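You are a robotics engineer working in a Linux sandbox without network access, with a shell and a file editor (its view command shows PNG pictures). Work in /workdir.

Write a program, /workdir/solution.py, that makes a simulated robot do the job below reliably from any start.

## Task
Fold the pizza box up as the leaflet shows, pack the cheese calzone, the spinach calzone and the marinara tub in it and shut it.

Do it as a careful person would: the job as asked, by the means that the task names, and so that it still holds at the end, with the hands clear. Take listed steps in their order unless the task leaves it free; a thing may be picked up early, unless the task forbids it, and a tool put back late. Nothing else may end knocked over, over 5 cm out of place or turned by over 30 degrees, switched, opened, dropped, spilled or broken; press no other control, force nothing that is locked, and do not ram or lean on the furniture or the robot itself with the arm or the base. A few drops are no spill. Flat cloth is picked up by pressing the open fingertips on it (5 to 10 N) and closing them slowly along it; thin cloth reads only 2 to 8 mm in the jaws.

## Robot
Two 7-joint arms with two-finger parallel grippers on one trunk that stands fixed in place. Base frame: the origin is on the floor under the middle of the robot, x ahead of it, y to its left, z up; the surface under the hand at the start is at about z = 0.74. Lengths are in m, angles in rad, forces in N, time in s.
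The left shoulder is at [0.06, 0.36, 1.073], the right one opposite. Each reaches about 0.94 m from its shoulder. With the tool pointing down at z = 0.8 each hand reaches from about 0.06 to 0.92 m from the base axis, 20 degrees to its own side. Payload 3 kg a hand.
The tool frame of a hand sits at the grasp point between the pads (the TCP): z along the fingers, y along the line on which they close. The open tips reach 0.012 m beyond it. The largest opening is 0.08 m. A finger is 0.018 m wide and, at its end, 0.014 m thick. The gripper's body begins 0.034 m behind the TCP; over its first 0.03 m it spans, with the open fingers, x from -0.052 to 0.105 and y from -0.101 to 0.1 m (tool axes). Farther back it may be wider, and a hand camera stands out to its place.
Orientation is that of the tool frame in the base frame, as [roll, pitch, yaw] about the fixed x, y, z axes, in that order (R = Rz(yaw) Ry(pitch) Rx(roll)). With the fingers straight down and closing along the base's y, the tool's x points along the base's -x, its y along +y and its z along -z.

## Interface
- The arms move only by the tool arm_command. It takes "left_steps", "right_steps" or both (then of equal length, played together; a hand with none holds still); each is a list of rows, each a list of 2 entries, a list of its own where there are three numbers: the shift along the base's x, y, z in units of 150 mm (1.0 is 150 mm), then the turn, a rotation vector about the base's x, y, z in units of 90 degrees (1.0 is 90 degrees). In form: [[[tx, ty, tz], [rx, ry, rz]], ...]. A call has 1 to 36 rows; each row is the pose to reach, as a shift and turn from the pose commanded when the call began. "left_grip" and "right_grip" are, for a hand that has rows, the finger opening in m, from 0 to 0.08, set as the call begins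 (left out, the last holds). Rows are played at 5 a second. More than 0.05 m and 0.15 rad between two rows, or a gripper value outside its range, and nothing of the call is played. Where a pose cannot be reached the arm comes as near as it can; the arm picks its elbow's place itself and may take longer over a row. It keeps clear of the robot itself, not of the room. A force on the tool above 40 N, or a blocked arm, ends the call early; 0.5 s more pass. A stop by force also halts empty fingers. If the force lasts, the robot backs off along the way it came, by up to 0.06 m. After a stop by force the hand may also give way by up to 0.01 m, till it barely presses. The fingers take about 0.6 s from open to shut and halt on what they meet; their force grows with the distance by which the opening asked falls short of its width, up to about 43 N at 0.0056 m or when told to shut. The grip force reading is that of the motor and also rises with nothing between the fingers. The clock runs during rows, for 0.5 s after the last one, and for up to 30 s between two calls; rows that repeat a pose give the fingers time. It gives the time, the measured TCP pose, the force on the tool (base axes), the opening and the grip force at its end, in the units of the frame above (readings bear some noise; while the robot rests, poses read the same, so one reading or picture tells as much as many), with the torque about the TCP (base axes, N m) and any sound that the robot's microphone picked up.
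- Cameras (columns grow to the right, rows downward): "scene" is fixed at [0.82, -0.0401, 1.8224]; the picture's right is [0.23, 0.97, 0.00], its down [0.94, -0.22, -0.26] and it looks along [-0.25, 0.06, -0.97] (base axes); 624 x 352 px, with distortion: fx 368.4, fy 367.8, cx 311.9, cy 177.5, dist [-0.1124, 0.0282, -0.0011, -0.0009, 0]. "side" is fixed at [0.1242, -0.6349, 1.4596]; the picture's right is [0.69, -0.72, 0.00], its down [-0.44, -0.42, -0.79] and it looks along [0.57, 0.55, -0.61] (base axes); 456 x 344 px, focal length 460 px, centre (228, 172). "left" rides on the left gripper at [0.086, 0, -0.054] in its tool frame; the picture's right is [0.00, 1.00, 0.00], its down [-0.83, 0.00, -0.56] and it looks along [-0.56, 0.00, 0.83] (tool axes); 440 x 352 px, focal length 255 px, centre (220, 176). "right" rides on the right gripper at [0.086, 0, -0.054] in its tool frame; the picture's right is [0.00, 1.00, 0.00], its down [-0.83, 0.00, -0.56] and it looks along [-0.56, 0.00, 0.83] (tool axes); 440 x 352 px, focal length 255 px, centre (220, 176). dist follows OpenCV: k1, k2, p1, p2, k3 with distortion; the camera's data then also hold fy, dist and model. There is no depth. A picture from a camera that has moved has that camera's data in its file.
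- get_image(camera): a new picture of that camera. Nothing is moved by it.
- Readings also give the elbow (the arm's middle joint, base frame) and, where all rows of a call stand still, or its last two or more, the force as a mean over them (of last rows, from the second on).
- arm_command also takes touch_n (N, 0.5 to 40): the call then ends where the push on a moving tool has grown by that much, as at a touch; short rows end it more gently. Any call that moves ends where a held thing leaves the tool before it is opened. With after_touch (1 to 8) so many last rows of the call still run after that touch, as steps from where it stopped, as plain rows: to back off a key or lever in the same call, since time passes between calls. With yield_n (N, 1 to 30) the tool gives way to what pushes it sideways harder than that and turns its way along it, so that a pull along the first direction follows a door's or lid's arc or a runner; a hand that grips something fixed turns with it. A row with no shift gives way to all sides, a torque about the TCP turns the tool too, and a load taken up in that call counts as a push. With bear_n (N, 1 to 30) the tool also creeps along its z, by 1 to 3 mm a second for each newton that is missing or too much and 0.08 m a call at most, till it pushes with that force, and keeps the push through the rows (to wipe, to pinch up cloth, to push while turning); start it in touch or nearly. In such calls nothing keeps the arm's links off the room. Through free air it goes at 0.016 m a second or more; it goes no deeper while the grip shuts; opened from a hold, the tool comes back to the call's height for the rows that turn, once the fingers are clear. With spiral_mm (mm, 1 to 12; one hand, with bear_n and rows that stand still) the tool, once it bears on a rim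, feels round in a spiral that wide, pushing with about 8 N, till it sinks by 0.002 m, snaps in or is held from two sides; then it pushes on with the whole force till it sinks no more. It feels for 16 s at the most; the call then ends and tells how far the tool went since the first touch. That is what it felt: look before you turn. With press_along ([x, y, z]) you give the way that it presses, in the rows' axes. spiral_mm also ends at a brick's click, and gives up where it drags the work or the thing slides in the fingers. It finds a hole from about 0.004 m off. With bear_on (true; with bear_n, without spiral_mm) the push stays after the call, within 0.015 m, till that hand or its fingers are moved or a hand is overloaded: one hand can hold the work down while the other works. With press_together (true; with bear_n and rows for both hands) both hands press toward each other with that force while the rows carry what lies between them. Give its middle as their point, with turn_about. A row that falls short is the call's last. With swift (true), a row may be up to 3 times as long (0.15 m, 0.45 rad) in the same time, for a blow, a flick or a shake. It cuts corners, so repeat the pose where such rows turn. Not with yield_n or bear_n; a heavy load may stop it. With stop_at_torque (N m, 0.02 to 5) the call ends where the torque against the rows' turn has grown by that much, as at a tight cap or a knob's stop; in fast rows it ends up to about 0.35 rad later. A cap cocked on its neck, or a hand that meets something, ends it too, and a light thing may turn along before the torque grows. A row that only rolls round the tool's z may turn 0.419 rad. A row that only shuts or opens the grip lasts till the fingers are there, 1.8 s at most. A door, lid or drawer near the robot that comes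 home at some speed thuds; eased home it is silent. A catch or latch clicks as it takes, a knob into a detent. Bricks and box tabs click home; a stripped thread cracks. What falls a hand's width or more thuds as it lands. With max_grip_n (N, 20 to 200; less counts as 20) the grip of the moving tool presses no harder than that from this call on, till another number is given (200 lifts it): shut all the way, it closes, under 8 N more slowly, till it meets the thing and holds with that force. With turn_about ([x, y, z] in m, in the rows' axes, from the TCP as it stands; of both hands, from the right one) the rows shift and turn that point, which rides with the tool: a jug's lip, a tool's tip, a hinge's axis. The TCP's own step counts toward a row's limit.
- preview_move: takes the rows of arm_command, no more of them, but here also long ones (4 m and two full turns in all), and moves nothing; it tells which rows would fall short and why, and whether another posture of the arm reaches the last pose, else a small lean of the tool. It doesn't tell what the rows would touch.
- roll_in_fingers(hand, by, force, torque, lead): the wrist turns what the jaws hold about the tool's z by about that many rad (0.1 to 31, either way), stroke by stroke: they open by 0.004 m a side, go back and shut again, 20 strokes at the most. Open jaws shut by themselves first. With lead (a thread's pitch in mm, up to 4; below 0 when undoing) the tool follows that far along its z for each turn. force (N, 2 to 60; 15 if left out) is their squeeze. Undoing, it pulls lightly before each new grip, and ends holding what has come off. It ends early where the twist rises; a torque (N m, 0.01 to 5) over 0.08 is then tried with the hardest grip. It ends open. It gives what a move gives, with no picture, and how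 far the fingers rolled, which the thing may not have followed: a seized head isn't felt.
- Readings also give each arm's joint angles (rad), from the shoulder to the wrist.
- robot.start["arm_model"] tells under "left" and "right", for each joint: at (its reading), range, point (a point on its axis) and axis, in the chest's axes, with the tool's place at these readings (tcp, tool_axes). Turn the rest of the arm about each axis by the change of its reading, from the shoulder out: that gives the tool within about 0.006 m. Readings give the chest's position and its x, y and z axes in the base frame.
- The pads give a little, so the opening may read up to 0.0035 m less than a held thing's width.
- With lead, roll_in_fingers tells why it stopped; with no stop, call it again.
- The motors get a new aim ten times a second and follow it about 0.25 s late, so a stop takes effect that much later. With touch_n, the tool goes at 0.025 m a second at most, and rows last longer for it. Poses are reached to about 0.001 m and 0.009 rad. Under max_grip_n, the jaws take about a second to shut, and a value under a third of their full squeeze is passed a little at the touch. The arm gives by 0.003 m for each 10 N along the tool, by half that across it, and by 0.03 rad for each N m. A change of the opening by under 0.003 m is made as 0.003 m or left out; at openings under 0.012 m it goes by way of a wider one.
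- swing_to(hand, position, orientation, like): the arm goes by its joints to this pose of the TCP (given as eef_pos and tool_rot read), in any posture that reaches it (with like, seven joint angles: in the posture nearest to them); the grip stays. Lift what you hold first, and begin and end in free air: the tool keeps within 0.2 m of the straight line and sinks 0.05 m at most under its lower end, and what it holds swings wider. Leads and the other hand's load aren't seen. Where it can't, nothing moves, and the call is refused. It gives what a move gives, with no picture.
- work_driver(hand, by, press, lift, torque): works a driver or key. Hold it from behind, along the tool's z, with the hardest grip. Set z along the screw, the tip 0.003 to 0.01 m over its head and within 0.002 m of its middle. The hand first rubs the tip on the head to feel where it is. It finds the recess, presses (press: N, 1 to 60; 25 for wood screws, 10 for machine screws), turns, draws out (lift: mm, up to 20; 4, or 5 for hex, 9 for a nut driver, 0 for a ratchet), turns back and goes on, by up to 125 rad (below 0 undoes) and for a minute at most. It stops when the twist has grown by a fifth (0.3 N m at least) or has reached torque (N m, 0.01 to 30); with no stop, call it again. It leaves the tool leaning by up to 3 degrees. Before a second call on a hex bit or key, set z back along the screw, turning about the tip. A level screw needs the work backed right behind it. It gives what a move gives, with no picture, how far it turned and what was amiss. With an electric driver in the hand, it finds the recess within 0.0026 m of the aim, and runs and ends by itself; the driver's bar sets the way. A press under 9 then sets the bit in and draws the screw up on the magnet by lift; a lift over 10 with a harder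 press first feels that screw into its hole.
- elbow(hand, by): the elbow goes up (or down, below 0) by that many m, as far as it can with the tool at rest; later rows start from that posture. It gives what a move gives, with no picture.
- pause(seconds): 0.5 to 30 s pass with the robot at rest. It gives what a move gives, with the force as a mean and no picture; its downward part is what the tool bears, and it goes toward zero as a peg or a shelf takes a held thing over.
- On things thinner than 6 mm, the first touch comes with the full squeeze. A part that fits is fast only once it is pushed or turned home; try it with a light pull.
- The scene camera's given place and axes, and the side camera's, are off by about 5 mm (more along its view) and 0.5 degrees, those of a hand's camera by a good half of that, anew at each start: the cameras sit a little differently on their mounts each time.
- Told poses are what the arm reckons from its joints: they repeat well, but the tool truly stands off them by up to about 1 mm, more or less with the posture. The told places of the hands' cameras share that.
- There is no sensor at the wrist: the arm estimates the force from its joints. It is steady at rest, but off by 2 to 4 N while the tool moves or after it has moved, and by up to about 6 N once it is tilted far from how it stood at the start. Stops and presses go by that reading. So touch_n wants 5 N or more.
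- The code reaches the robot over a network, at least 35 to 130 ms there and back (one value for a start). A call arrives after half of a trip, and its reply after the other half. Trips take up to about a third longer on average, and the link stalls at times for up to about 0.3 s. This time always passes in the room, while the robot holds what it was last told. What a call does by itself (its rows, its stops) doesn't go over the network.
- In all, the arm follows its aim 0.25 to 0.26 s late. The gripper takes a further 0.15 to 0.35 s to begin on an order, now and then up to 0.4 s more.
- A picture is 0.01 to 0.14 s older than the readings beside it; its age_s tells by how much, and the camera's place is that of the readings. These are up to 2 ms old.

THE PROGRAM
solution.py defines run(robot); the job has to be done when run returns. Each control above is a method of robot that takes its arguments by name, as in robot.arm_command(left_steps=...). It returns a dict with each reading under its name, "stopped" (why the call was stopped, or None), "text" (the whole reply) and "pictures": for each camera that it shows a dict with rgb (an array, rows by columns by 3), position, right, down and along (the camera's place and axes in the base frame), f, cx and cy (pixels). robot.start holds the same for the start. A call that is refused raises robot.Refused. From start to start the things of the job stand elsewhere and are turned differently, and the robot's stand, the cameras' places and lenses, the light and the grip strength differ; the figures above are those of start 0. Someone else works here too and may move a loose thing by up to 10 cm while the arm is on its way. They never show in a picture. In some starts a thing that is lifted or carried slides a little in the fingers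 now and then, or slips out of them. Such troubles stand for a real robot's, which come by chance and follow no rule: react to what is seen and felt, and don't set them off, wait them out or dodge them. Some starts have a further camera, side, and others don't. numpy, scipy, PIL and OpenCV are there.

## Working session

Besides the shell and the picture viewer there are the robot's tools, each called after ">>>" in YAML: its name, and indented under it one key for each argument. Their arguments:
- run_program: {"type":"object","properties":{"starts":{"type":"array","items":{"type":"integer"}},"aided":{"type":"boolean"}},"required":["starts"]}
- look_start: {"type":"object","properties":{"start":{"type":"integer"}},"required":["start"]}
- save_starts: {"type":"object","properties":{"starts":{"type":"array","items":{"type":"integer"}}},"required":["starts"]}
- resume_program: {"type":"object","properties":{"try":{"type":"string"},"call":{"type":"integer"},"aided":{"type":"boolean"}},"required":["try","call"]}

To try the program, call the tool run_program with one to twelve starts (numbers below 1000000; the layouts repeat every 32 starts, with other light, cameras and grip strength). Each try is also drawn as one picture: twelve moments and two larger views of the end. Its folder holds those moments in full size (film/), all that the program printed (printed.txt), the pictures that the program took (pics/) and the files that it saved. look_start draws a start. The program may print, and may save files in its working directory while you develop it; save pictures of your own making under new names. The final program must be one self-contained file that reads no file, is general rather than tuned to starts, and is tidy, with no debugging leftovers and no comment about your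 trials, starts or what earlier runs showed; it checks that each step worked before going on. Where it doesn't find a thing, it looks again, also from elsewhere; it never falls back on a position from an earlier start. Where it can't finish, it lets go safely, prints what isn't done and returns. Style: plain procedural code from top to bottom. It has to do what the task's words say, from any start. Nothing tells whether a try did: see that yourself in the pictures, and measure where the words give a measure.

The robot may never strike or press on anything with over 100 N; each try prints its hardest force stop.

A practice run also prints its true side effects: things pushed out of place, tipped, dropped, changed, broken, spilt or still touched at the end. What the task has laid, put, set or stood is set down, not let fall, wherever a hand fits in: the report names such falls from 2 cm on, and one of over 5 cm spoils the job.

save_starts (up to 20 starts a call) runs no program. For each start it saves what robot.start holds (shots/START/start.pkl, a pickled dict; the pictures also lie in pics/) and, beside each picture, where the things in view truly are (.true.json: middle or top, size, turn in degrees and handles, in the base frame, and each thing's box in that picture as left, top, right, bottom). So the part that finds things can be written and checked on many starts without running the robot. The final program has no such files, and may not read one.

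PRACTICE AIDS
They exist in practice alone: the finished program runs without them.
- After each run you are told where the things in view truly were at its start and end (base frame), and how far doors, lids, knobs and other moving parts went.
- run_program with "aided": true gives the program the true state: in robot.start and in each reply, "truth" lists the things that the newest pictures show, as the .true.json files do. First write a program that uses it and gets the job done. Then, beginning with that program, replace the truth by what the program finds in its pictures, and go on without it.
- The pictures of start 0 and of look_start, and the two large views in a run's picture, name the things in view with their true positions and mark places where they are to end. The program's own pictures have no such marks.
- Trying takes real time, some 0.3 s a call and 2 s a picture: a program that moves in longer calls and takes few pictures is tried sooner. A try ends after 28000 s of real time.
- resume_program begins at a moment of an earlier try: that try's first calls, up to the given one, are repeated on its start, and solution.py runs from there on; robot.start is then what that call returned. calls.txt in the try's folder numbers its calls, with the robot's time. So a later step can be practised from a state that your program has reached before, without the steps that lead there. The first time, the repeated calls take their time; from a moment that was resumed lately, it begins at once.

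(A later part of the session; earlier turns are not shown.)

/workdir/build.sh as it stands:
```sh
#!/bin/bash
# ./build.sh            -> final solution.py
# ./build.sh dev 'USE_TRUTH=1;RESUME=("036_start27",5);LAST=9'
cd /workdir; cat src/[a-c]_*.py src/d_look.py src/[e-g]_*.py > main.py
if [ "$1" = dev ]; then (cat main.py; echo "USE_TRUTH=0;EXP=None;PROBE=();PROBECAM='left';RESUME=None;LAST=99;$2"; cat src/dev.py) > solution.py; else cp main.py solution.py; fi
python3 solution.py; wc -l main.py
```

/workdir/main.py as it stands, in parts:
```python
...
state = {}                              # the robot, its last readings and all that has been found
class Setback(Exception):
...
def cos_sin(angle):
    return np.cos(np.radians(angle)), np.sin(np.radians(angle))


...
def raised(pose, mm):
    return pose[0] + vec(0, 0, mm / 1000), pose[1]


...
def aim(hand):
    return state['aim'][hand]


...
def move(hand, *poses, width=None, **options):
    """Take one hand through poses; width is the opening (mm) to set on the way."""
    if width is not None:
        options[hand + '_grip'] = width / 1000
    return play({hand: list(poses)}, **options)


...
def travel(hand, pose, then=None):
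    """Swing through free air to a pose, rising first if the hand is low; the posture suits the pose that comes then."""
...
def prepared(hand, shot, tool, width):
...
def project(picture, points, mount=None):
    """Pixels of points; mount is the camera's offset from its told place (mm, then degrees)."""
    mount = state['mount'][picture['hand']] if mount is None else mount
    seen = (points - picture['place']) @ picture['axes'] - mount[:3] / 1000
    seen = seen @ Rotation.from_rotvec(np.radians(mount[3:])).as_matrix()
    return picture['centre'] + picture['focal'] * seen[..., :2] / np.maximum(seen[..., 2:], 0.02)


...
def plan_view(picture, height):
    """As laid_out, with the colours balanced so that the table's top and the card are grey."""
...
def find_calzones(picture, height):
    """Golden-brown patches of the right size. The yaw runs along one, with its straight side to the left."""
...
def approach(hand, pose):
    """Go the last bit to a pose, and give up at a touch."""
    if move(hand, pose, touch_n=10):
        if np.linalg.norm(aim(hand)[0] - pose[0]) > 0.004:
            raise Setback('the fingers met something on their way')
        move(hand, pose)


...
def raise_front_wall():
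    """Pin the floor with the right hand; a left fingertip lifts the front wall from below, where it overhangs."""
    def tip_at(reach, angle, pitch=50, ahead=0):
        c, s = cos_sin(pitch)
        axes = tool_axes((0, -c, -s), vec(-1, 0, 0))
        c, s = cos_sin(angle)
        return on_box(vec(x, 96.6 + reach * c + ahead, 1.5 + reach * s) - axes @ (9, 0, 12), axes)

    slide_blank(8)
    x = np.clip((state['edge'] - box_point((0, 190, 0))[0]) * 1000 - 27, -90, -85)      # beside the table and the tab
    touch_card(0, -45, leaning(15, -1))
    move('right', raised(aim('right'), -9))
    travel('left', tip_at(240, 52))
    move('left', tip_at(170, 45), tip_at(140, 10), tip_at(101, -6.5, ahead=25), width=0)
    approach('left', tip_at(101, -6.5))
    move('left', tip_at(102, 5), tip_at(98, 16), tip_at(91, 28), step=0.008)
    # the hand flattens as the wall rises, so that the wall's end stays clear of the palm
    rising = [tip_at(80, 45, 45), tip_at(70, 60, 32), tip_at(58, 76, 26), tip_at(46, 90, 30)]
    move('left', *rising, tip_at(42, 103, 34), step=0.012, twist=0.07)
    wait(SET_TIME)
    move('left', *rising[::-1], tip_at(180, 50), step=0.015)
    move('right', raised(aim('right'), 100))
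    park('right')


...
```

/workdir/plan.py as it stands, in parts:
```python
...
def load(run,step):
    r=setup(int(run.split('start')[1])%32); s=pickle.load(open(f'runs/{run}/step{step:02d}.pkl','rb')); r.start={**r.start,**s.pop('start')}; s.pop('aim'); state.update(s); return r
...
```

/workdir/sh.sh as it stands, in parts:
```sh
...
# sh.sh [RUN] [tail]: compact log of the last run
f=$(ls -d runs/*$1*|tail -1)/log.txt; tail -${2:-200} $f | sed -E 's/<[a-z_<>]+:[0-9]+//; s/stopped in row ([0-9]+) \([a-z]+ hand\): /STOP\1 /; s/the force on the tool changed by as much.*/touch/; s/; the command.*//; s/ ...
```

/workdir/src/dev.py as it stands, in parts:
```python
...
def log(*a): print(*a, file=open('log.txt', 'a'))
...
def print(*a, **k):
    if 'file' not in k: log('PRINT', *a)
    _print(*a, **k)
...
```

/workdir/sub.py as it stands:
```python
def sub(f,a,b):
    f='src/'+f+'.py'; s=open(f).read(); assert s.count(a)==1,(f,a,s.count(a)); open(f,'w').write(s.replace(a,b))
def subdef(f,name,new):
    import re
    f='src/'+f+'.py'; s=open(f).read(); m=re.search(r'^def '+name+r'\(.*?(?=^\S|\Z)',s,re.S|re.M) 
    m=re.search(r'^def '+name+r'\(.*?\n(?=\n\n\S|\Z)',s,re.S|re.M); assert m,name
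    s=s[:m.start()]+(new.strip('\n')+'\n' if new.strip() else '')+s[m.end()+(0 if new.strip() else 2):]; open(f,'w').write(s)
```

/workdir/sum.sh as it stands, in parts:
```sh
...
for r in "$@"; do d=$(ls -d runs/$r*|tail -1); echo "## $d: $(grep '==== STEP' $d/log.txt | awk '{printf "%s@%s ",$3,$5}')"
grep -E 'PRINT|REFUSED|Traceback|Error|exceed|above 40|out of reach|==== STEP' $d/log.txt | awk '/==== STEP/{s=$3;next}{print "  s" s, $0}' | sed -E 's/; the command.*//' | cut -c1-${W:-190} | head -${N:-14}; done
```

>>> run_program:
  starts: [17,25,30,117,118,119]
  aided: true

```text
start 17: the program ran to its end; ended at 1514 s after 622 calls; force stops 0; side effects: none; picture: runs/080_start17/film.png
truly, at the start (base frame, m): pizza box middle [0.682, -0.1, 0.741], turned -176.0 degrees; cheese calzone middle [0.702, 0.187, 0.753], turned 88.0 degrees; pizza box inside top [0.682, -0.101, 0.743], turned -176.0 degrees; spinach calzone middle [0.85, 0.232, 0.753], turned 151.0 degrees; marinara tub middle [0.561, 0.199, 0.754], turned 131.0 degrees; pizza box right back ear middle [0.572, -0.229, 0.741], turned to 0.0 degrees (shut 90.0, open 0.0); pizza box right side middle [0.564, -0.107, 0.741], turned to 0.0 degrees (shut 90.0, open 0.0); pizza box right lid wing middle [0.589, -0.351, 0.741], turned to 0.0 degrees (shut 90.0, open 0.0); pizza box back wall middle [0.69, -0.223, 0.741], turned to -0.0 degrees (shut 90.0, open 0.0); pizza box lid middle [0.697, -0.341, 0.741], turned to 0.0 degrees (shut 90.0, open 0.0); pizza box right front ear middle [0.557, 0.015, 0.741], turned to -0.0 degrees (shut 90.0, open 0.0); pizza box inner wall middle [0.671, 0.082, 0.741], turned to -0.0 degrees (shut 90.0, open 0.0); pizza box wall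 top middle [0.672, 0.053, 0.741], turned to -0.0 degrees (shut 90.0, open 0.0); pizza box front wall middle [0.674, 0.023, 0.741], turned to -0.0 degrees (shut 90.0, open 0.0); pizza box left back ear middle [0.807, -0.215, 0.741], turned to 0.0 degrees (shut 90.0, open 0.0); pizza box left side middle [0.8, -0.092, 0.741], turned to 0.0 degrees (shut 90.0, open 0.0)
truly, at the end (base frame, m): pizza box middle [0.609, -0.003, 0.741], turned 90.0 degrees; cheese calzone middle [0.583, 0.031, 0.756], turned 179.0 degrees; pizza box inside top [0.608, -0.003, 0.743], turned 90.0 degrees; spinach calzone middle [0.581, -0.04, 0.756], turned -1.0 degrees; marinara tub middle [0.661, -0.005, 0.757], turned 130.0 degrees
truly, parts that move: pizza box right back ear turns from 90 (shut) to 0 (open) degrees: 0 at the start, -0.4 to 129.9 on the way, 89.6 at the end; pizza box right side turns from 90 (shut) to 0 (open) degrees: 0 at the start, 0 to 103.6 on the way, 89.5 at the end; pizza box right lid wing turns from 90 (shut) to 0 (open) degrees: 0 at the start, 0 to 114.6 on the way, 88 at the end; pizza box back wall turns from 90 (shut) to 0 (open) degrees: -0 at the start, -1.2 to 90.4 on the way, 89.3 at the end; pizza box lid turns from 90 (shut) to 0 (open) degrees: 0 at the start, -1.5 to 92.8 on the way, 92.8 at the end; pizza box right front ear turns from 90 (shut) to 0 (open) degrees: -0 at the start, -0 to 108 on the way, 89.6 at the end; pizza box inner wall turns from 90 (shut) to 0 (open) degrees: -0 at the start, -0 to 110.8 on the way, 89.1 at the end; pizza box wall top turns from 90 (shut) to 0 (open) degrees: -0 at the start, -0 to 98.2 on the way, 90.2 at the end
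Setback: the calzone has slipped out
The box is folded, packed and shut.

start 25: the program ran to its end; ended at 1636 s after 688 calls; force stops 0; side effects: none; picture: runs/080_start25/film.png
truly, at the start (base frame, m): pizza box middle [0.625, -0.041, 0.741], turned 157.0 degrees; cheese calzone middle [0.525, 0.211, 0.753], turned 130.0 degrees; pizza box inside top [0.624, -0.043, 0.743], turned 157.0 degrees; spinach calzone middle [0.65, 0.205, 0.753], turned 141.0 degrees; marinara tub middle [0.86, 0.181, 0.754], turned -144.0 degrees; pizza box back wall middle [0.576, -0.154, 0.741], turned to -0.0 degrees (shut 90.0, open 0.0); pizza box right back ear middle [0.468, -0.107, 0.741], turned to 0.0 degrees (shut 90.0, open 0.0); pizza box right side middle [0.516, 0.005, 0.741], turned to 0.0 degrees (shut 90.0, open 0.0); pizza box lid middle [0.53, -0.263, 0.741], turned to -0.0 degrees (shut 90.0, open 0.0); pizza box right lid wing middle [0.429, -0.224, 0.741], turned to 0.0 degrees (shut 90.0, open 0.0); pizza box left back ear middle [0.685, -0.2, 0.741], turned to 0.0 degrees (shut 90.0, open 0.0); pizza box left side middle [0.734, -0.088, 0.741], turned to -0.0 degrees (shut 90.0, open 0.0); pizza box left lid wing middle [0.628, -0.309, 0.741], turned to 0.0 degrees (shut 90.0, open 0.0); pizza box front wall middle [0.673, 0.072, 0.741], turned to -0.0 degrees (shut 90.0, open 0.0); pizza box right front ear middle [0.565, 0.118, 0.741], turned to -0.0 degrees (shut 90.0, open 0.0); pizza box lid flap middle [0.485, -0.367, 0.741], turned to 0.0 degrees (shut 90.0, open 0.0)
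truly, at the end (base frame, m): pizza box middle [0.609, -0.006, 0.741], turned 91.0 degrees; cheese calzone middle [0.584, -0.043, 0.756], turned 1.0 degrees; pizza box inside top [0.608, -0.006, 0.743], turned 91.0 degrees; spinach calzone middle [0.583, 0.028, 0.756], turned -179.0 degrees; marinara tub middle [0.66, -0.006, 0.757], turned -144.0 degrees
truly, parts that move: pizza box back wall turns from 90 (shut) to 0 (open) degrees: -0 at the start, -0.8 to 90.5 on the way, 89.2 at the end; pizza box right back ear turns from 90 (shut) to 0 (open) degrees: 0 at the start, -0.2 to 122.2 on the way, 89.6 at the end; pizza box right side turns from 90 (shut) to 0 (open) degrees: 0 at the start, 0 to 103.9 on the way, 89.5 at the end; pizza box lid turns from 90 (shut) to 0 (open) degrees: -0 at the start, -1.7 to 92.9 on the way, 92.9 at the end; pizza box right lid wing turns from 90 (shut) to 0 (open) degrees: 0 at the start, -0.3 to 114.5 on the way, 88 at the end; pizza box left back ear turns from 90 (shut) to 0 (open) degrees: 0 at the start, 0 to 124.7 on the way, 89.6 at the end; pizza box left side turns from 90 (shut) to 0 (open) degrees: -0 at the start, -0 to 102.7 on the way, 89.5 at the end; pizza box left lid wing turns from 90 (shut) to 0 (open) degrees: 0 at the start, 0 to 111.6 on the way, 88 at the end
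Setback: the front wall has not stayed folded
The box is folded, packed and shut.

start 30: the program ran to its end; ended at 1708 s after 742 calls; force stops 0; side effects: none; picture: runs/080_start30/film.png
truly, at the start (base frame, m): pizza box middle [0.614, -0.2, 0.741], turned -158.0 degrees; cheese calzone middle [0.648, 0.076, 0.753], turned -40.0 degrees; pizza box inside top [0.615, -0.202, 0.743], turned -158.0 degrees; spinach calzone middle [0.664, 0.189, 0.753], turned 10.0 degrees; marinara tub middle [0.525, 0.118, 0.754], turned 44.0 degrees; pizza box right side middle [0.504, -0.244, 0.741], turned to 0.0 degrees (shut 90.0, open 0.0); pizza box right back ear middle [0.55, -0.358, 0.741], turned to 0.0 degrees (shut 90.0, open 0.0); pizza box right front ear middle [0.459, -0.13, 0.741], turned to -0.0 degrees (shut 90.0, open 0.0); pizza box inner wall middle [0.547, -0.031, 0.741], turned to 0.0 degrees (shut 90.0, open 0.0); pizza box back wall middle [0.66, -0.315, 0.741], turned to -0.0 degrees (shut 90.0, open 0.0); pizza box front wall middle [0.569, -0.086, 0.741], turned to -0.0 degrees (shut 90.0, open 0.0); pizza box wall top middle [0.558, -0.058, 0.741], turned to -0.0 degrees (shut 90.0, open 0.0); pizza box right lid wing middle [0.604, -0.468, 0.741], turned to 0.0 degrees (shut 90.0, open 0.0); pizza box left front ear middle [0.679, -0.043, 0.741], turned to -0.0 degrees (shut 90.0, open 0.0); pizza box lid middle [0.703, -0.425, 0.741], turned to 0.0 degrees (shut 90.0, open 0.0); pizza box left side middle [0.724, -0.157, 0.741], turned to 0.0 degrees (shut 90.0, open 0.0)
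truly, at the end (base frame, m): pizza box middle [0.609, 0.001, 0.741], turned 89.0 degrees; cheese calzone middle [0.58, 0.037, 0.756], turned 179.0 degrees; pizza box inside top [0.607, 0.001, 0.743], turned 89.0 degrees; marinara tub middle [0.663, 0.001, 0.757], turned 42.0 degrees
truly, parts that move: pizza box right side turns from 90 (shut) to 0 (open) degrees: 0 at the start, 0 to 104 on the way, 89.5 at the end; pizza box right back ear turns from 90 (shut) to 0 (open) degrees: 0 at the start, 0 to 121.8 on the way, 89.6 at the end; pizza box right front ear turns from 90 (shut) to 0 (open) degrees: -0 at the start, -0.5 to 107.6 on the way, 89.6 at the end; pizza box inner wall turns from 90 (shut) to 0 (open) degrees: 0 at the start, 0 to 110.3 on the way, 89.1 at the end; pizza box back wall turns from 90 (shut) to 0 (open) degrees: -0 at the start, -1.1 to 90.5 on the way, 89.7 at the end; pizza box front wall turns from 90 (shut) to 0 (open) degrees: -0 at the start, -0 to 99.9 on the way, 89.5 at the end; pizza box wall top turns from 90 (shut) to 0 (open) degrees: -0 at the start, -0 to 98.2 on the way, 90.1 at the end; pizza box right lid wing turns from 90 (shut) to 0 (open) degrees: 0 at the start, 0 to 114.9 on the way, 88 at the end
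Setback: the tub is not in the fingers
The box is folded, packed and shut.

start 117: the program ran to its end; ended at 1560 s after 664 calls; force stops 0; side effects: none; picture: runs/080_start117/film.png
truly, at the start (base frame, m): pizza box middle [0.701, -0.308, 0.741], turned -164.0 degrees; cheese calzone middle [0.627, 0.094, 0.753], turned -40.0 degrees; pizza box inside top [0.701, -0.309, 0.743], turned -164.0 degrees; spinach calzone middle [0.763, 0.13, 0.753], turned -41.0 degrees; marinara tub middle [0.824, -0.008, 0.754], turned -122.0 degrees; pizza box right front ear middle [0.554, -0.221, 0.741], turned to -0.0 degrees (shut 90.0, open 0.0); pizza box right side middle [0.587, -0.34, 0.741], turned to 0.0 degrees (shut 90.0, open 0.0); pizza box front wall middle [0.668, -0.189, 0.741], turned to -0.0 degrees (shut 90.0, open 0.0); pizza box wall top middle [0.66, -0.16, 0.741], turned to -0.0 degrees (shut 90.0, open 0.0); pizza box inner wall middle [0.652, -0.132, 0.741], turned to -0.0 degrees (shut 90.0, open 0.0); pizza box right back ear middle [0.62, -0.458, 0.741], turned to 0.0 degrees (shut 90.0, open 0.0); pizza box back wall middle [0.734, -0.426, 0.741], turned to -0.0 degrees (shut 90.0, open 0.0); pizza box left front ear middle [0.781, -0.158, 0.741], turned to -0.0 degrees (shut 90.0, open 0.0); pizza box left side middle [0.815, -0.276, 0.741], turned to 0.0 degrees (shut 90.0, open 0.0); pizza box right lid wing middle [0.663, -0.573, 0.741], turned to 0.0 degrees (shut 90.0, open 0.0); pizza box left back ear middle [0.847, -0.394, 0.741], turned to 0.0 degrees (shut 90.0, open 0.0)
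truly, at the end (base frame, m): pizza box middle [0.61, -0.003, 0.741], turned 90.0 degrees; cheese calzone middle [0.58, 0.031, 0.756], turned -180.0 degrees; pizza box inside top [0.608, -0.003, 0.743], turned 90.0 degrees; spinach calzone middle [0.586, -0.04, 0.756], turned 0.0 degrees; marinara tub middle [0.662, -0.003, 0.757], turned -152.0 degrees
truly, parts that move: pizza box right front ear turns from 90 (shut) to 0 (open) degrees: -0 at the start, -0 to 108.1 on the way, 89.6 at the end; pizza box right side turns from 90 (shut) to 0 (open) degrees: 0 at the start, 0 to 103.4 on the way, 89.5 at the end; pizza box front wall turns from 90 (shut) to 0 (open) degrees: -0 at the start, -0 to 100 on the way, 89.5 at the end; pizza box wall top turns from 90 (shut) to 0 (open) degrees: -0 at the start, -0 to 98.2 on the way, 90 at the end; pizza box inner wall turns from 90 (shut) to 0 (open) degrees: -0 at the start, -0 to 110 on the way, 89.2 at the end; pizza box right back ear turns from 90 (shut) to 0 (open) degrees: 0 at the start, -0.4 to 124.6 on the way, 89.9 at the end; pizza box back wall turns from 90 (shut) to 0 (open) degrees: -0 at the start, -1.6 to 90.5 on the way, 89.5 at the end; pizza box left front ear turns from 90 (shut) to 0 (open) degrees: -0 at the start, -0 to 108 on the way, 89.6 at the end
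The box is folded, packed and shut.

start 118: the program ran to its end; ended at 1560 s after 660 calls; force stops 1, the hardest at 40 N; side effects: none; picture: runs/080_start118/film.png
truly, at the start (base frame, m): pizza box middle [0.682, -0.067, 0.741], turned -178.0 degrees; cheese calzone middle [0.673, 0.252, 0.753], turned -109.0 degrees; pizza box inside top [0.682, -0.068, 0.743], turned -178.0 degrees; spinach calzone middle [0.809, 0.215, 0.753], turned -134.0 degrees; marinara tub middle [0.551, 0.105, 0.754], turned 178.0 degrees; pizza box right back ear middle [0.568, -0.193, 0.741], turned to 0.0 degrees (shut 90.0, open 0.0); pizza box right side middle [0.564, -0.071, 0.741], turned to 0.0 degrees (shut 90.0, open 0.0); pizza box back wall middle [0.686, -0.19, 0.741], turned to -0.0 degrees (shut 90.0, open 0.0); pizza box right lid wing middle [0.583, -0.315, 0.741], turned to 0.0 degrees (shut 90.0, open 0.0); pizza box right front ear middle [0.56, 0.052, 0.741], turned to -0.0 degrees (shut 90.0, open 0.0); pizza box lid middle [0.69, -0.308, 0.741], turned to 0.0 degrees (shut 90.0, open 0.0); pizza box front wall middle [0.678, 0.057, 0.741], turned to -0.0 degrees (shut 90.0, open 0.0); pizza box wall top middle [0.677, 0.086, 0.741], turned to -0.0 degrees (shut 90.0, open 0.0); pizza box left back ear middle [0.804, -0.185, 0.741], turned to 0.0 degrees (shut 90.0, open 0.0); pizza box left side middle [0.8, -0.063, 0.741], turned to 0.0 degrees (shut 90.0, open 0.0); pizza box inner wall middle [0.676, 0.116, 0.741], turned to -0.0 degrees (shut 90.0, open 0.0)
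truly, at the end (base frame, m): pizza box middle [0.613, 0.001, 0.741], turned 89.0 degrees; cheese calzone middle [0.588, 0.036, 0.756], turned 178.0 degrees; pizza box inside top [0.611, 0.001, 0.743], turned 89.0 degrees; spinach calzone middle [0.587, -0.036, 0.756], turned -1.0 degrees; marinara tub middle [0.665, -0.001, 0.757], turned 178.0 degrees
truly, parts that move: pizza box right back ear turns from 90 (shut) to 0 (open) degrees: 0 at the start, 0 to 120.9 on the way, 90.1 at the end; pizza box right side turns from 90 (shut) to 0 (open) degrees: 0 at the start, 0 to 103.4 on the way, 89.5 at the end; pizza box back wall turns from 90 (shut) to 0 (open) degrees: -0 at the start, -0.8 to 90.5 on the way, 89.8 at the end; pizza box right lid wing turns from 90 (shut) to 0 (open) degrees: 0 at the start, 0 to 114.6 on the way, 88 at the end; pizza box right front ear turns from 90 (shut) to 0 (open) degrees: -0 at the start, -0 to 107.9 on the way, 89.6 at the end; pizza box lid turns from 90 (shut) to 0 (open) degrees: 0 at the start, -1.7 to 92.3 on the way, 92.3 at the end; pizza box front wall turns from 90 (shut) to 0 (open) degrees: -0 at the start, -0 to 100.3 on the way, 89.5 at the end; pizza box wall top turns from 90 (shut) to 0 (open) degrees: -0 at the start, -0 to 98.3 on the way, 89.9 at the end
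Setback: the calzone is not in the fingers
The box is folded, packed and shut.

start 119: the program ran to its end; ended at 1584 s after 651 calls; force stops 0; side effects: none; picture: runs/080_start119/film.png
truly, at the start (base frame, m): pizza box middle [0.62, -0.196, 0.741], turned -177.0 degrees; cheese calzone middle [0.533, 0.051, 0.753], turned -158.0 degrees; pizza box inside top [0.62, -0.198, 0.743], turned -177.0 degrees; spinach calzone middle [0.671, 0.09, 0.753], turned 136.0 degrees; marinara tub middle [0.81, 0.122, 0.754], turned -103.0 degrees; pizza box back wall middle [0.626, -0.319, 0.741], turned to -0.0 degrees (shut 90.0, open 0.0); pizza box lid middle [0.632, -0.437, 0.741], turned to 0.0 degrees (shut 90.0, open 0.0); pizza box right lid wing middle [0.524, -0.446, 0.741], turned to 0.0 degrees (shut 90.0, open 0.0); pizza box right back ear middle [0.508, -0.325, 0.741], turned to 0.0 degrees (shut 90.0, open 0.0); pizza box left lid wing middle [0.74, -0.435, 0.741], turned to 0.0 degrees (shut 90.0, open 0.0); pizza box left back ear middle [0.744, -0.313, 0.741], turned to 0.0 degrees (shut 90.0, open 0.0); pizza box lid flap middle [0.638, -0.55, 0.741], turned to 0.0 degrees (shut 90.0, open 0.0); pizza box right side middle [0.502, -0.202, 0.741], turned to 0.0 degrees (shut 90.0, open 0.0); pizza box left side middle [0.738, -0.19, 0.741], turned to 0.0 degrees (shut 90.0, open 0.0); pizza box inner wall middle [0.61, -0.014, 0.741], turned to -0.0 degrees (shut 90.0, open 0.0); box leaflet middle [0.928, -0.287, 0.873], turned -79.0 degrees
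truly, at the end (base frame, m): pizza box middle [0.61, -0.002, 0.741], turned 91.0 degrees; cheese calzone middle [0.585, 0.033, 0.756], turned -179.0 degrees; pizza box inside top [0.608, -0.002, 0.743], turned 91.0 degrees; spinach calzone middle [0.584, -0.039, 0.756], turned 1.0 degrees; marinara tub middle [0.661, -0.001, 0.757], turned -100.0 degrees
truly, parts that move: pizza box back wall turns from 90 (shut) to 0 (open) degrees: -0 at the start, -0.6 to 90.5 on the way, 89.7 at the end; pizza box lid turns from 90 (shut) to 0 (open) degrees: 0 at the start, -0.5 to 92.4 on the way, 92.4 at the end; pizza box right lid wing turns from 90 (shut) to 0 (open) degrees: 0 at the start, 0 to 114.8 on the way, 88 at the end; pizza box right back ear turns from 90 (shut) to 0 (open) degrees: 0 at the start, 0 to 129.5 on the way, 89.6 at the end; pizza box left lid wing turns from 90 (shut) to 0 (open) degrees: 0 at the start, -0.1 to 111.6 on the way, 88 at the end; pizza box left back ear turns from 90 (shut) to 0 (open) degrees: 0 at the start, 0 to 121.5 on the way, 89.6 at the end; pizza box lid flap turns from 90 (shut) to 0 (open) degrees: 0 at the start, -2.4 to 110 on the way, 87.7 at the end; pizza box right side turns from 90 (shut) to 0 (open) degrees: 0 at the start, 0 to 103.7 on the way, 89.5 at the end
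Setback: the tub is no longer where it was
The box is folded, packed and shut.
```

```bash
cd /workdir; c() { sed -E 's/; the command.*//; s/<[a-z_<>]+:[0-9]+//; s/stopped in row.*left the tool.*/LEFT/; s/the force on the tool changed.*/touch/' | cut -c1-${1:-170}; }; grep -B22 -A22 "has not stayed folded" runs/080_start25/log.txt | grep -v "travel\|withdraw" | c 230; echo; grep -B58 -A3 "not in the fingers" runs/080_start30/log.txt | grep -v "squeeze:91[12]" | c 110 | (head -12; echo ...; tail -6); echo;  grep -B58 -A12 "not in the fingers" runs/080_start118/log.txt | grep -v "squeeze:91[12]"| c 130; grep "limit" runs/080_start118/log.txt | c 200
```

```text
FIT [26, 27] share 0.84 at (504.8 -149.9 1.1) err (-0.2 -0.1 0.1) {'right back ear': (57, 54.8), 'right front ear': (54, 54.5)} TRUE {'right side': 60.9, 'left side': 59.9}
==== STEP 6 call 304 t=711.7 cpu=41: fold up the front wall 
[307] touch_card:1087  R(0.4 -45.6 27.9) F(-1.2 -1.6 -0.1) op69.7/0.1
[308] touch_card:1088  R(0.1 -44.7 17.4) F(-0.4 -1.7 1.7) op69.7/0.1 stopped in row 8 (right hand): touch
[309] raise_front_wall:1294  R(0.4 -44.7 16.9) F(-5.7 0.4 23.5) op69.4/0.1
[311] raise_front_wall:1296  L(-85.2 236.1 -6.4) F(0.0 0.6 -0.1) op0.0/27.9 R(0.6 -44.7 16.9) F(-6.1 0.5 24.3) op69.4/0.0
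[312] approach:1150  L(-84.1 213.1 -6.4) F(0.9 0.9 0.4) op0.0/27.3 stopped in row 1 (left hand): touch
[313] approach:1153  L(-85.2 212.2 -6.9) F(0.8 2.7 1.2) op0.0/27.9
[314] raise_front_wall:1298  L(-85.7 193.4 47.7) F(-0.0 5.1 -1.9) op0.0/28.2
[315] raise_front_wall:1301  L(-85.2 102.7 42.0) F(0.8 4.1 0.6) op0.0/28.0
[318] raise_front_wall:1303  L(-85.3 227.7 142.1) F(0.7 -0.5 0.3) op0.0/27.5
[319] raise_front_wall:1304  R(0.7 -45.4 115.9) F(-1.3 -0.9 -1.6) op69.7/0.1
[324] view:343  L(-45.2 1.2 274.7) F(-1.2 1.3 -0.7) op79.6/0.0
FIT [28, 29] share 0.92 at (512.0 -195.3 7.6) err (0.8 1.5 0.6) {'front wall': (20, 22.1)} TRUE {'wall top': 1.2}
PRINT Setback: the front wall has not stayed folded
FIT [30, 31] share 0.91 at (511.8 -195.6 7.6) err (0.6 1.2 0.6) {'front wall': (17, 22.1)} TRUE {'wall top': 1.2}
[340] take_side:1191  L(-130.8 0.3 57.5) F(-0.5 1.4 2.2) op39.4/0.1
[341] approach:1150  L(-112.0 0.7 32.1) F(-0.3 1.0 1.7) op39.4/0.0
[342] pinch:243  L(-112.2 0.7 31.8) F(-0.5 1.0 1.8) op2.7/35.6
[343] shift_box:1080  L(-112.8 1.0 31.7) F(0.5 -1.0 1.2) op2.7/35.8
[344] let_go:1157  L(-112.8 1.0 31.6) F(0.4 -0.8 1.1) op39.4/0.1
[345] let_go:1158  L(-151.9 1.1 89.5) F(0.4 0.0 0.0) op39.4/0.1
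[348] view:343  L(-44.7 -0.2 275.0) F(-0.2 2.5 -1.0) op79.6/0.1
FIT [32, 33] share 0.89 at (501.3 -148.9 0.3) err (0.3 0.9 0.3) {} TRUE {'wall top': 1.2, 'front wall': 22.0}
[356] touch_card:1087  R(0.1 -46.0 27.4) F(-0.9 0.5 0.6) op69.7/0.1
[357] touch_card:1088  R(-0.2 -45.9 17.3) F(-1.8 -0.6 2.4) op69.7/0.1 stopped in row 8 (right hand): touch

[30] travel:271 SW R(-25.0 -83.2 219.8) F(0.1 1.6 0.1) op79.9/0.1
FIT [7, 8, 9] share 0.70 at (615.7 -199.6 22.1) err (1.1 2.1 0.1) {} TRUE {}
FOOD [1, 2, 3] True c(663.6 188.8)-170e(-0.4 -0.2) c(648.3 77.6)140e(0.3 1.6) t(525.1 120.4)0e(0.1 2.4)
==== STEP 1 call 33 t=66.4 cpu=14: move the food out of the way edge 0.4516 end 0.500 mount {'left': array([ 0
[34] travel:271 SW R(-329.2 -300.1 309.9) F(0.5 0.5 0.0) op79.9/0.1
[35] travel:271 SW L(37.8 329.2 219.8) F(0.0 -0.2 0.9) op79.9/0.1
[36] hover_over:935  L(37.4 330.1 99.3) F(0.7 -0.4 -0.8) op79.9/0.2
[39] carry:961  L(34.4 329.2 54.6) F(-0.4 -0.3 0.1) op79.9/0.1
[40] carry:962  L(34.1 329.2 24.3) F(0.5 -0.3 -0.2) op79.9/0.0
[41] carry:964  L(34.3 329.5 24.4) F(0.6 0.2 -0.1) op79.9/0.1
[44] squeeze:913  L(34.3 329.5 24.4) F(0.8 0.0 0.0) op51.5/0.1
[48] squeeze:913  L(34.3 329.5 24.4) F(0.8 0.1 0.0) op51.5/0.1
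...

FIT [42, 43] share 0.84 at (604.0 -3.3 -89.5) err (2.8 -0.3 0.5) {'back wall': (29, 28.9)} TRUE {}
FOOD [42, 43] False c(575.4 33.9)-3e(-2.6 1.9) t(558.0 283.5)0e(-2.0 -2.5)
[454] travel:271 SW L(-222.3 37.7 395.3) F(1.0 0.6 0.0) op79.5/0.1
FOOD [42, 43, 44] True t(560.0 285.0)0e(0.0 -1.0) c(575.4 33.9)-3e(-2.6 1.9) c(807.5 215.9)47e(-1.5 0.9)
==== STEP 12 call 457 t=1162.8 cpu=48: pack the second calzone 
[458] travel:271 SW L(-217.9 118.0 220.2) F(-0.5 2.0 1.1) op79.5/0.1
[459] hover_over:935  L(-217.8 205.2 91.6) F(1.1 3.1 -0.6) op79.5/0.1
[462] carry:961  L(-216.9 207.7 46.6) F(1.9 -0.2 -1.8) op79.5/0.1
[463] carry:962  L(-216.9 207.3 15.6) F(1.1 1.7 -0.2) op79.5/0.1
[464] carry:964  L(-216.9 207.4 15.9) F(1.1 1.7 -0.2) op79.5/0.0
[467] squeeze:913  L(-217.0 207.4 15.9) F(1.1 1.6 -0.3) op46.4/0.1
[471] squeeze:913  L(-216.9 207.4 15.9) F(1.3 1.6 -0.4) op45.4/0.0
[475] squeeze:913  L(-216.9 207.4 15.9) F(1.1 1.6 -0.4) op45.4/0.0
[479] squeeze:913  L(-216.9 207.4 15.9) F(1.2 1.6 -0.4) op44.5/0.0
[483] squeeze:913  L(-216.9 207.4 15.9) F(0.9 1.6 -0.3) op44.5/0.0
[487] squeeze:913  L(-217.0 207.4 15.9) F(1.0 1.5 -0.4) op43.4/0.0
[491] squeeze:913  L(-216.9 207.4 15.9) F(1.0 1.6 -0.4) op43.4/0.1
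[495] squeeze:913  L(-217.0 207.4 15.9) F(1.0 1.7 -0.3) op42.4/0.0
[499] squeeze:913  L(-217.0 207.4 15.9) F(1.0 1.5 -0.4) op42.4/0.0
[503] squeeze:913  L(-217.0 207.4 15.9) F(1.1 1.6 -0.4) op41.4/0.1
[507] squeeze:913  L(-216.9 207.4 15.9) F(1.2 1.8 -0.5) op41.4/0.1
[511] squeeze:913  L(-216.9 207.4 15.9) F(1.0 1.6 -0.6) op40.3/0.0
[515] squeeze:913  L(-217.0 207.4 15.9) F(1.1 1.6 -0.5) op40.3/0.1
[519] squeeze:913  L(-217.0 207.4 15.9) F(1.0 1.5 -0.5) op39.4/0.1
[523] squeeze:913  L(-217.0 207.4 15.9) F(1.1 1.6 -0.5) op39.4/0.0
[527] squeeze:913  L(-217.0 207.4 15.9) F(0.9 1.6 -0.5) op38.4/0.0
PRINT Setback: the calzone is not in the fingers
[529] withdraw:1530  L(-216.9 207.4 15.9) F(1.0 1.7 -0.6) op58.4/0.0
[530] withdraw:1530  R(595.1 -188.5 309.6) F(0.4 2.0 0.1) op59.5/0.0
[531] withdraw:1533  L(-217.8 207.7 95.6) F(-0.3 1.1 -1.9) op58.4/0.0
[532] travel:267  L(-217.2 207.2 179.4) F(1.9 2.8 -0.4) op58.4/0.0
[533] travel:271 SW L(-505.0 -180.3 310.0) F(-1.0 3.4 0.2) op58.4/0.0
[534] travel:271 SW L(3.3 -104.0 397.7) F(2.6 1.8 0.6) op58.4/0.1
[535] view:343  L(3.2 -103.9 398.1) F(3.3 1.5 0.5) op80.0/0.0
[538] travel:271 SW L(-119.8 -121.2 375.8) F(2.2 1.5 -0.6) op80.0/0.1
FIT [46, 47] share 0.85 at (604.1 -3.3 -89.5) err (2.9 -0.3 0.5) {'back wall': (29, 28.9)} TRUE {}
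FOOD [46, 47] True c(571.3 33.7)-3e(-6.7 1.7) t(557.9 283.5)0e(-2.1 -2.5) c(738.7 279.8)26e(-5.3 -2.2)
[541] travel:271 SW L(-282.0 118.8 220.0) F(0.9 1.1 -0.9) op80.0/0.1
[542] hover_over:935  L(-282.3 136.9 92.0) F(-0.2 -0.4 0.1) op80.0/0.0
[80] shift_box:1080  R(7.4 -36.8 14.8) F(2.0 -1.1 1.6) op69.9/0.1 stopped in row 14 (right hand): the force on the tool passed its limit at 40 N (the readings are from after the stop)
```

```bash
cd /workdir && for d in runs/080*; do echo $d; grep -E "^\[[0-9]+\] (squeeze:913|bring)" $d/log.txt | sed -E 's/^\[[0-9]+\] (.).*op([0-9.]+)\/([0-9.]+).*/\1 \2\/\3/' | awk '{if($1=="s"){if(p=="b")printf "| "; printf "%s ",$2} p=$1}' | cut -c1-700; echo; done
```

```text
runs/080_start117
46.1/0.5 46.1/0.0 45.4/0.8 45.1/1.8 | 46.1/0.4 46.3/0.0 45.8/2.5 | 52.6/17.5 | 46.8/0.0 46.1/1.2 46.1/0.3 45.8/2.7 | 46.8/0.1 46.1/0.5 44.4/4.7 | 52.6/17.9 

runs/080_start118
52.6/18.2 | 46.2/0.7 45.6/7.6 | 46.4/0.1 45.4/0.0 45.4/0.0 44.5/0.0 44.5/0.0 43.4/0.0 43.4/0.1 42.4/0.0 42.4/0.0 41.4/0.1 41.4/0.1 40.3/0.0 40.3/0.1 39.4/0.1 39.4/0.0 38.4/0.0 46.1/0.6 46.1/0.2 45.4/1.5 44.5/4.3 | 52.6/18.4 

runs/080_start119
46.9/0.2 46.0/0.8 44.4/4.1 | 46.4/0.2 46.2/1.7 46.2/3.2 | 46.6/0.1 46.0/1.2 46.0/0.4 45.8/1.7 45.8/2.5 | 46.9/0.0 46.0/0.4 46.0/0.4 45.5/1.4 44.4/4.5 | 52.1/28.6 

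runs/080_start17
45.9/0.2 46.2/0.1 45.5/1.1 44.6/3.9 | 46.9/0.1 45.9/0.5 45.9/2.3 | 46.9/0.1 45.9/0.2 45.9/0.2 45.9/2.2 | 46.9/0.1 45.9/0.7 44.6/3.9 | 52.8/17.7 

runs/080_start25
46.2/0.5 46.2/0.2 45.9/2.6 | 46.9/0.1 45.9/0.4 45.6/1.9 44.5/4.8 | 52.4/17.5 | 46.9/0.1 45.9/0.6 45.9/0.9 45.6/1.3 44.2/5.0 | 45.9/0.0 45.9/0.0 45.9/2.9 | 52.0/35.1 

runs/080_start30
51.5/0.1 51.5/0.1 50.4/0.0 50.4/0.0 49.7/0.0 49.7/0.1 48.6/0.1 48.6/0.0 47.5/0.1 47.5/0.0 46.4/0.0 46.4/0.0 45.4/0.0 44.6/0.0 44.6/0.0 43.6/0.1 46.1/0.6 46.1/0.1 45.7/2.7 | 46.4/0.0 45.4/0.1 45.4/0.1 44.6/0.6 42.8/4.6 | 46.4/0.1 46.1/1.3 46.1/0.6 45.4/9.4 | 46.1/0.1 46.1/0.1 45.0/0.0 45.0/0.1 44.3/0.1 43.6/2.0 42.5/5.1 | 52.9/17.5 
```

```bash
cd /workdir && cat > p.py <<'E'
from sub import *
sub('f_fold', """    move('right', raised(aim('right'), -9))
    travel('left', tip_at(240, 52))
""", """    travel('left', tip_at(240, 52))
""")
sub('f_fold', """    approach('left', tip_at(101, -6.5))
""", """    approach('left', tip_at(101, -6.5))
    move('right', raised(aim('right'), -9))
""")
E
PYTHONPATH=. python3 p.py; ./build.sh
cat > t11.py <<'E'
import glob,pickle,numpy as np,cv2,sys
from PIL import Image
import main as M
rows=[]
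for d in sorted(glob.glob('runs/079*')+glob.glob('runs/080*'))[:10]:
    best={}
    for f in sorted(glob.glob(d+'/looks/*.pkl')):
        q=pickle.load(open(f,'rb'))
        M.state['mount']=q['state']['mount']
        for k in ('cheese calzone','spinach calzone'):
            if k in q['now']:
                c=np.array(q['T'][k]['centre']); r=np.linalg.norm(c-q['place']); px=M.project(q,c)
                if 60<px[0]<380 and 50<px[1]<300 and (k not in best or r<best[k][0]): best[k]=(r,q,px)
    t=[]
    for k in ('cheese calzone','spinach calzone'):
        r,q,px=best[k]; s=int(0.065*255/r)
        im=cv2.getRectSubPix(q['rgb'],(2*s,2*s),tuple(map(float,px))); t.append(cv2.resize(im,(260,260),interpolation=cv2.INTER_CUBIC))
    rows.append(np.vstack(t))
Image.fromarray(np.vstack([np.hstack(rows[:5]),np.hstack(rows[5:10])])).save('m.png')
E
python3 t11.py
```

```text
1647 main.py
```

View /workdir/m.png

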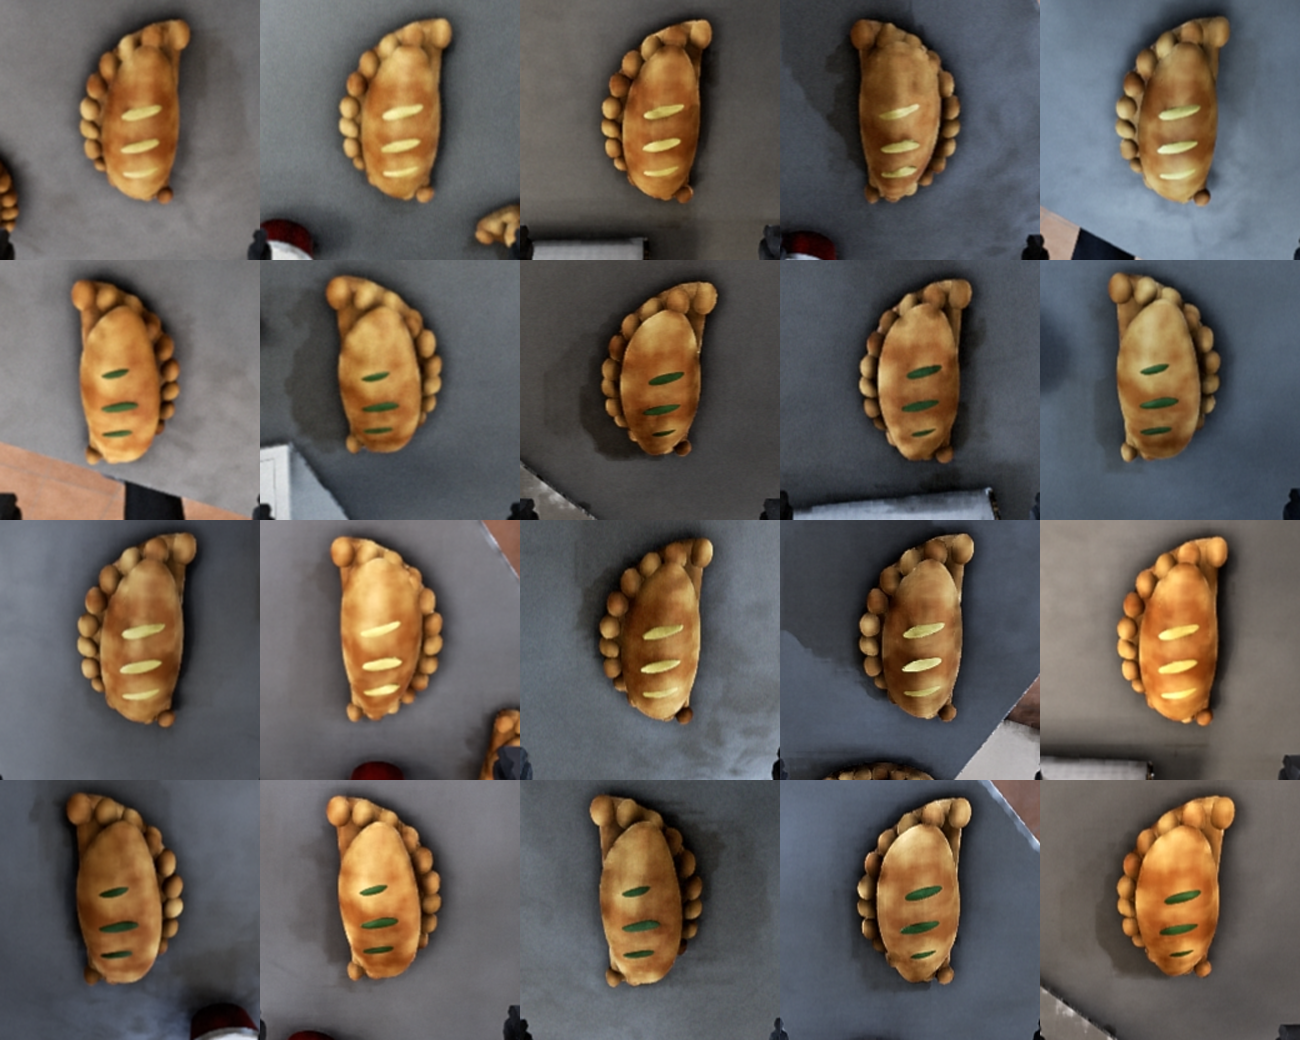

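```bash
cd /workdir && cat > t12.py <<'E'
import glob,pickle,numpy as np,cv2,sys
import main as M
from multiprocessing import Pool
def one(d):
    out=[]
    for f in sorted(glob.glob(d+'/looks/*.pkl')):
        q=pickle.load(open(f,'rb'))
        if q['state'].get('edge') is None:
            q['state']=dict(pickle.load(open(sorted(glob.glob(d+'/looks/*.pkl'))[12],'rb'))['state'])
        if q['state'].get('edge') is None: continue
        if not any(b in q['by'] for b in ('find_all_food','hover_over','survey','look_at_table','pack')) or 'calibrate_cameras' in q['by']: continue
        M.state.update(q['state'])
        p=M.prepared(q['hand'],dict(rgb=q['rgb'],position=q['place'],right=q['axes'][:,0],down=q['axes'][:,1],along=q['axes'][:,2],f=q['focal'],cx=q['centre'][0]+.5,cy=q['centre'][1]+.5),q['tool'],q['width'])
        try: items=M.find_calzones(p,0.012)
        except Exception as e: continue
        if not items: continue
        col,_=M.plan_view(p,0.012); r,g,b=np.moveaxis(col,2,0)
        for it in items:
            k,t=min(((k,t) for k,t in q['T'].items() if 'calz' in k),key=lambda e:np.linalg.norm(it['at']-e[1]['centre'][:2]))
            if np.linalg.norm(it['at']-t['centre'][:2])>0.012: continue
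            c,s=M.cos_sin(it['yaw']); core=(np.abs((M.PLAN-it['at'])@np.array([[c,-s],[s,c]]))<(0.032,0.012)).all(axis=2)
            h=(g/r)[core]; R=r[core]; top=h>=np.percentile(h,95)
            out.append((k[0],np.linalg.norm(t['centre']-q['place']),np.percentile(h,97),np.corrcoef(h,R)[0,1],R[top].mean()/np.median(R),it.get('slits',0),f))
    return out
if __name__=='__main__':
    ds=[d for d in sorted(glob.glob('runs/06[078]*')+glob.glob('runs/070*')+glob.glob('runs/079*')+glob.glob('runs/080*')) if glob.glob(d+'/looks/013.pkl')]
    R=sum(Pool(4).map(one,ds),[])
    for k in 'cs':
        for lo,hi in ((0,.25),(.25,.45),(.45,1)):
            a=np.array([r[2:6] for r in R if r[0]==k and lo<r[1]<=hi]); print(k,lo,len(a),*[np.round(np.percentile(a[:,j],(0,5,50,95,100)),2) for j in range(4)])
E
nproc; time python3 t12.py
```

```text
2
c 0 71 [0.87 0.89 0.94 1.02 1.04] [0.68 0.74 0.87 0.93 0.94] [1.09 1.13 1.27 1.84 2.15] [0. 0. 0. 0. 0.]
c 0.25 19 [0.89 0.9  0.91 0.99 1.01] [0.82 0.84 0.94 0.95 0.95] [1.12 1.13 1.37 1.6  1.62] [0. 0. 0. 0. 0.]
c 0.45 391 [0.79 0.83 0.9  1.   1.04] [0.6  0.78 0.91 0.95 0.97] [1.02 1.11 1.37 1.85 2.44] [0. 0. 0. 0. 0.]
s 0 89 [1.16 1.28 1.45 1.61 1.7 ] [-0.77 -0.75 -0.64 -0.44 -0.33] [0.21 0.23 0.29 0.35 0.39] [0. 0. 0. 0. 0.]
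s 0.25 25 [0.7  0.78 0.88 1.03 1.06] [-0.48 -0.39 -0.12  0.45  0.69] [0.35 0.39 0.54 1.11 1.61] [0. 0. 0. 0. 0.]
s 0.45 394 [0.67 0.72 0.8  0.88 0.96] [-0.3  -0.16  0.37  0.82  0.88] [0.42 0.55 0.92 1.29 1.79] [0. 0. 0. 0. 0.]
real	0m35.412s
user	1m3.075s
sys	0m5.219s
```

```bash
cd /workdir && python3 - <<'E'
s=open('t12.py').read()
s=s.replace("(0.032,0.012)","(0.026,0.009)")
s=s.replace("h=(g/r)[core]; R=r[core]; top=h>=np.percentile(h,95)","f1=np.log(r/cv2.medianBlur(r.astype(np.float32),5)); f2=np.log(g/cv2.medianBlur(g.astype(np.float32),5)); f3=np.log((r+g)/cv2.medianBlur((r+g).astype(np.float32),5))")
s=s.replace("np.percentile(h,97),np.corrcoef(h,R)[0,1],R[top].mean()/np.median(R),it.get('slits',0)","100*f1[core].mean(),100*f2[core].mean(),100*f3[core].mean(),100*np.percentile(f3[core],(5,95)).sum()")
open('t12.py','w').write(s)
E
python3 t12.py
```

```text
c 0 71 [-1.75 -0.62  0.19  0.88  1.68] [-2.32 -0.06  1.11  2.71  3.8 ] [-1.71 -0.18  0.77  1.76  2.52] [-8.99 -2.76  3.15 10.34 14.36]
c 0.25 19 [0.29 0.47 1.52 2.17 2.18] [1.16 1.32 3.07 4.24 4.33] [0.9  0.99 2.12 3.05 3.16] [ 4.23  4.88 11.09 19.57 20.06]
c 0.45 391 [-0.97 -0.2   1.45  3.83  5.8 ] [-0.99  0.47  2.8   6.68  8.91] [-0.81  0.28  2.14  5.1   7.23] [-2.52  1.32 11.09 24.37 33.95]
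s 0 89 [-11.64 -10.48  -7.57  -6.15  -5.33] [-3.82 -3.59 -1.79 -0.63 -0.06] [-7.25 -6.65 -4.49 -3.34 -2.61] [-63.83 -56.45 -33.93 -25.57 -14.06]
s 0.25 25 [-9.67 -9.34 -5.39 -2.32 -1.55] [-4.64 -4.1  -2.35 -0.96 -0.33] [-7.27 -6.88 -4.08 -1.84 -0.96] [-53.95 -50.99 -30.86 -12.92 -11.29]
s 0.45 394 [-9.82 -6.63 -2.73 -0.25  0.85] [-6.99 -4.26 -1.27  0.38  1.16] [-8.15 -5.46 -2.07  0.02  1.01] [-58.61 -39.82 -19.77  -1.18   1.82]
```

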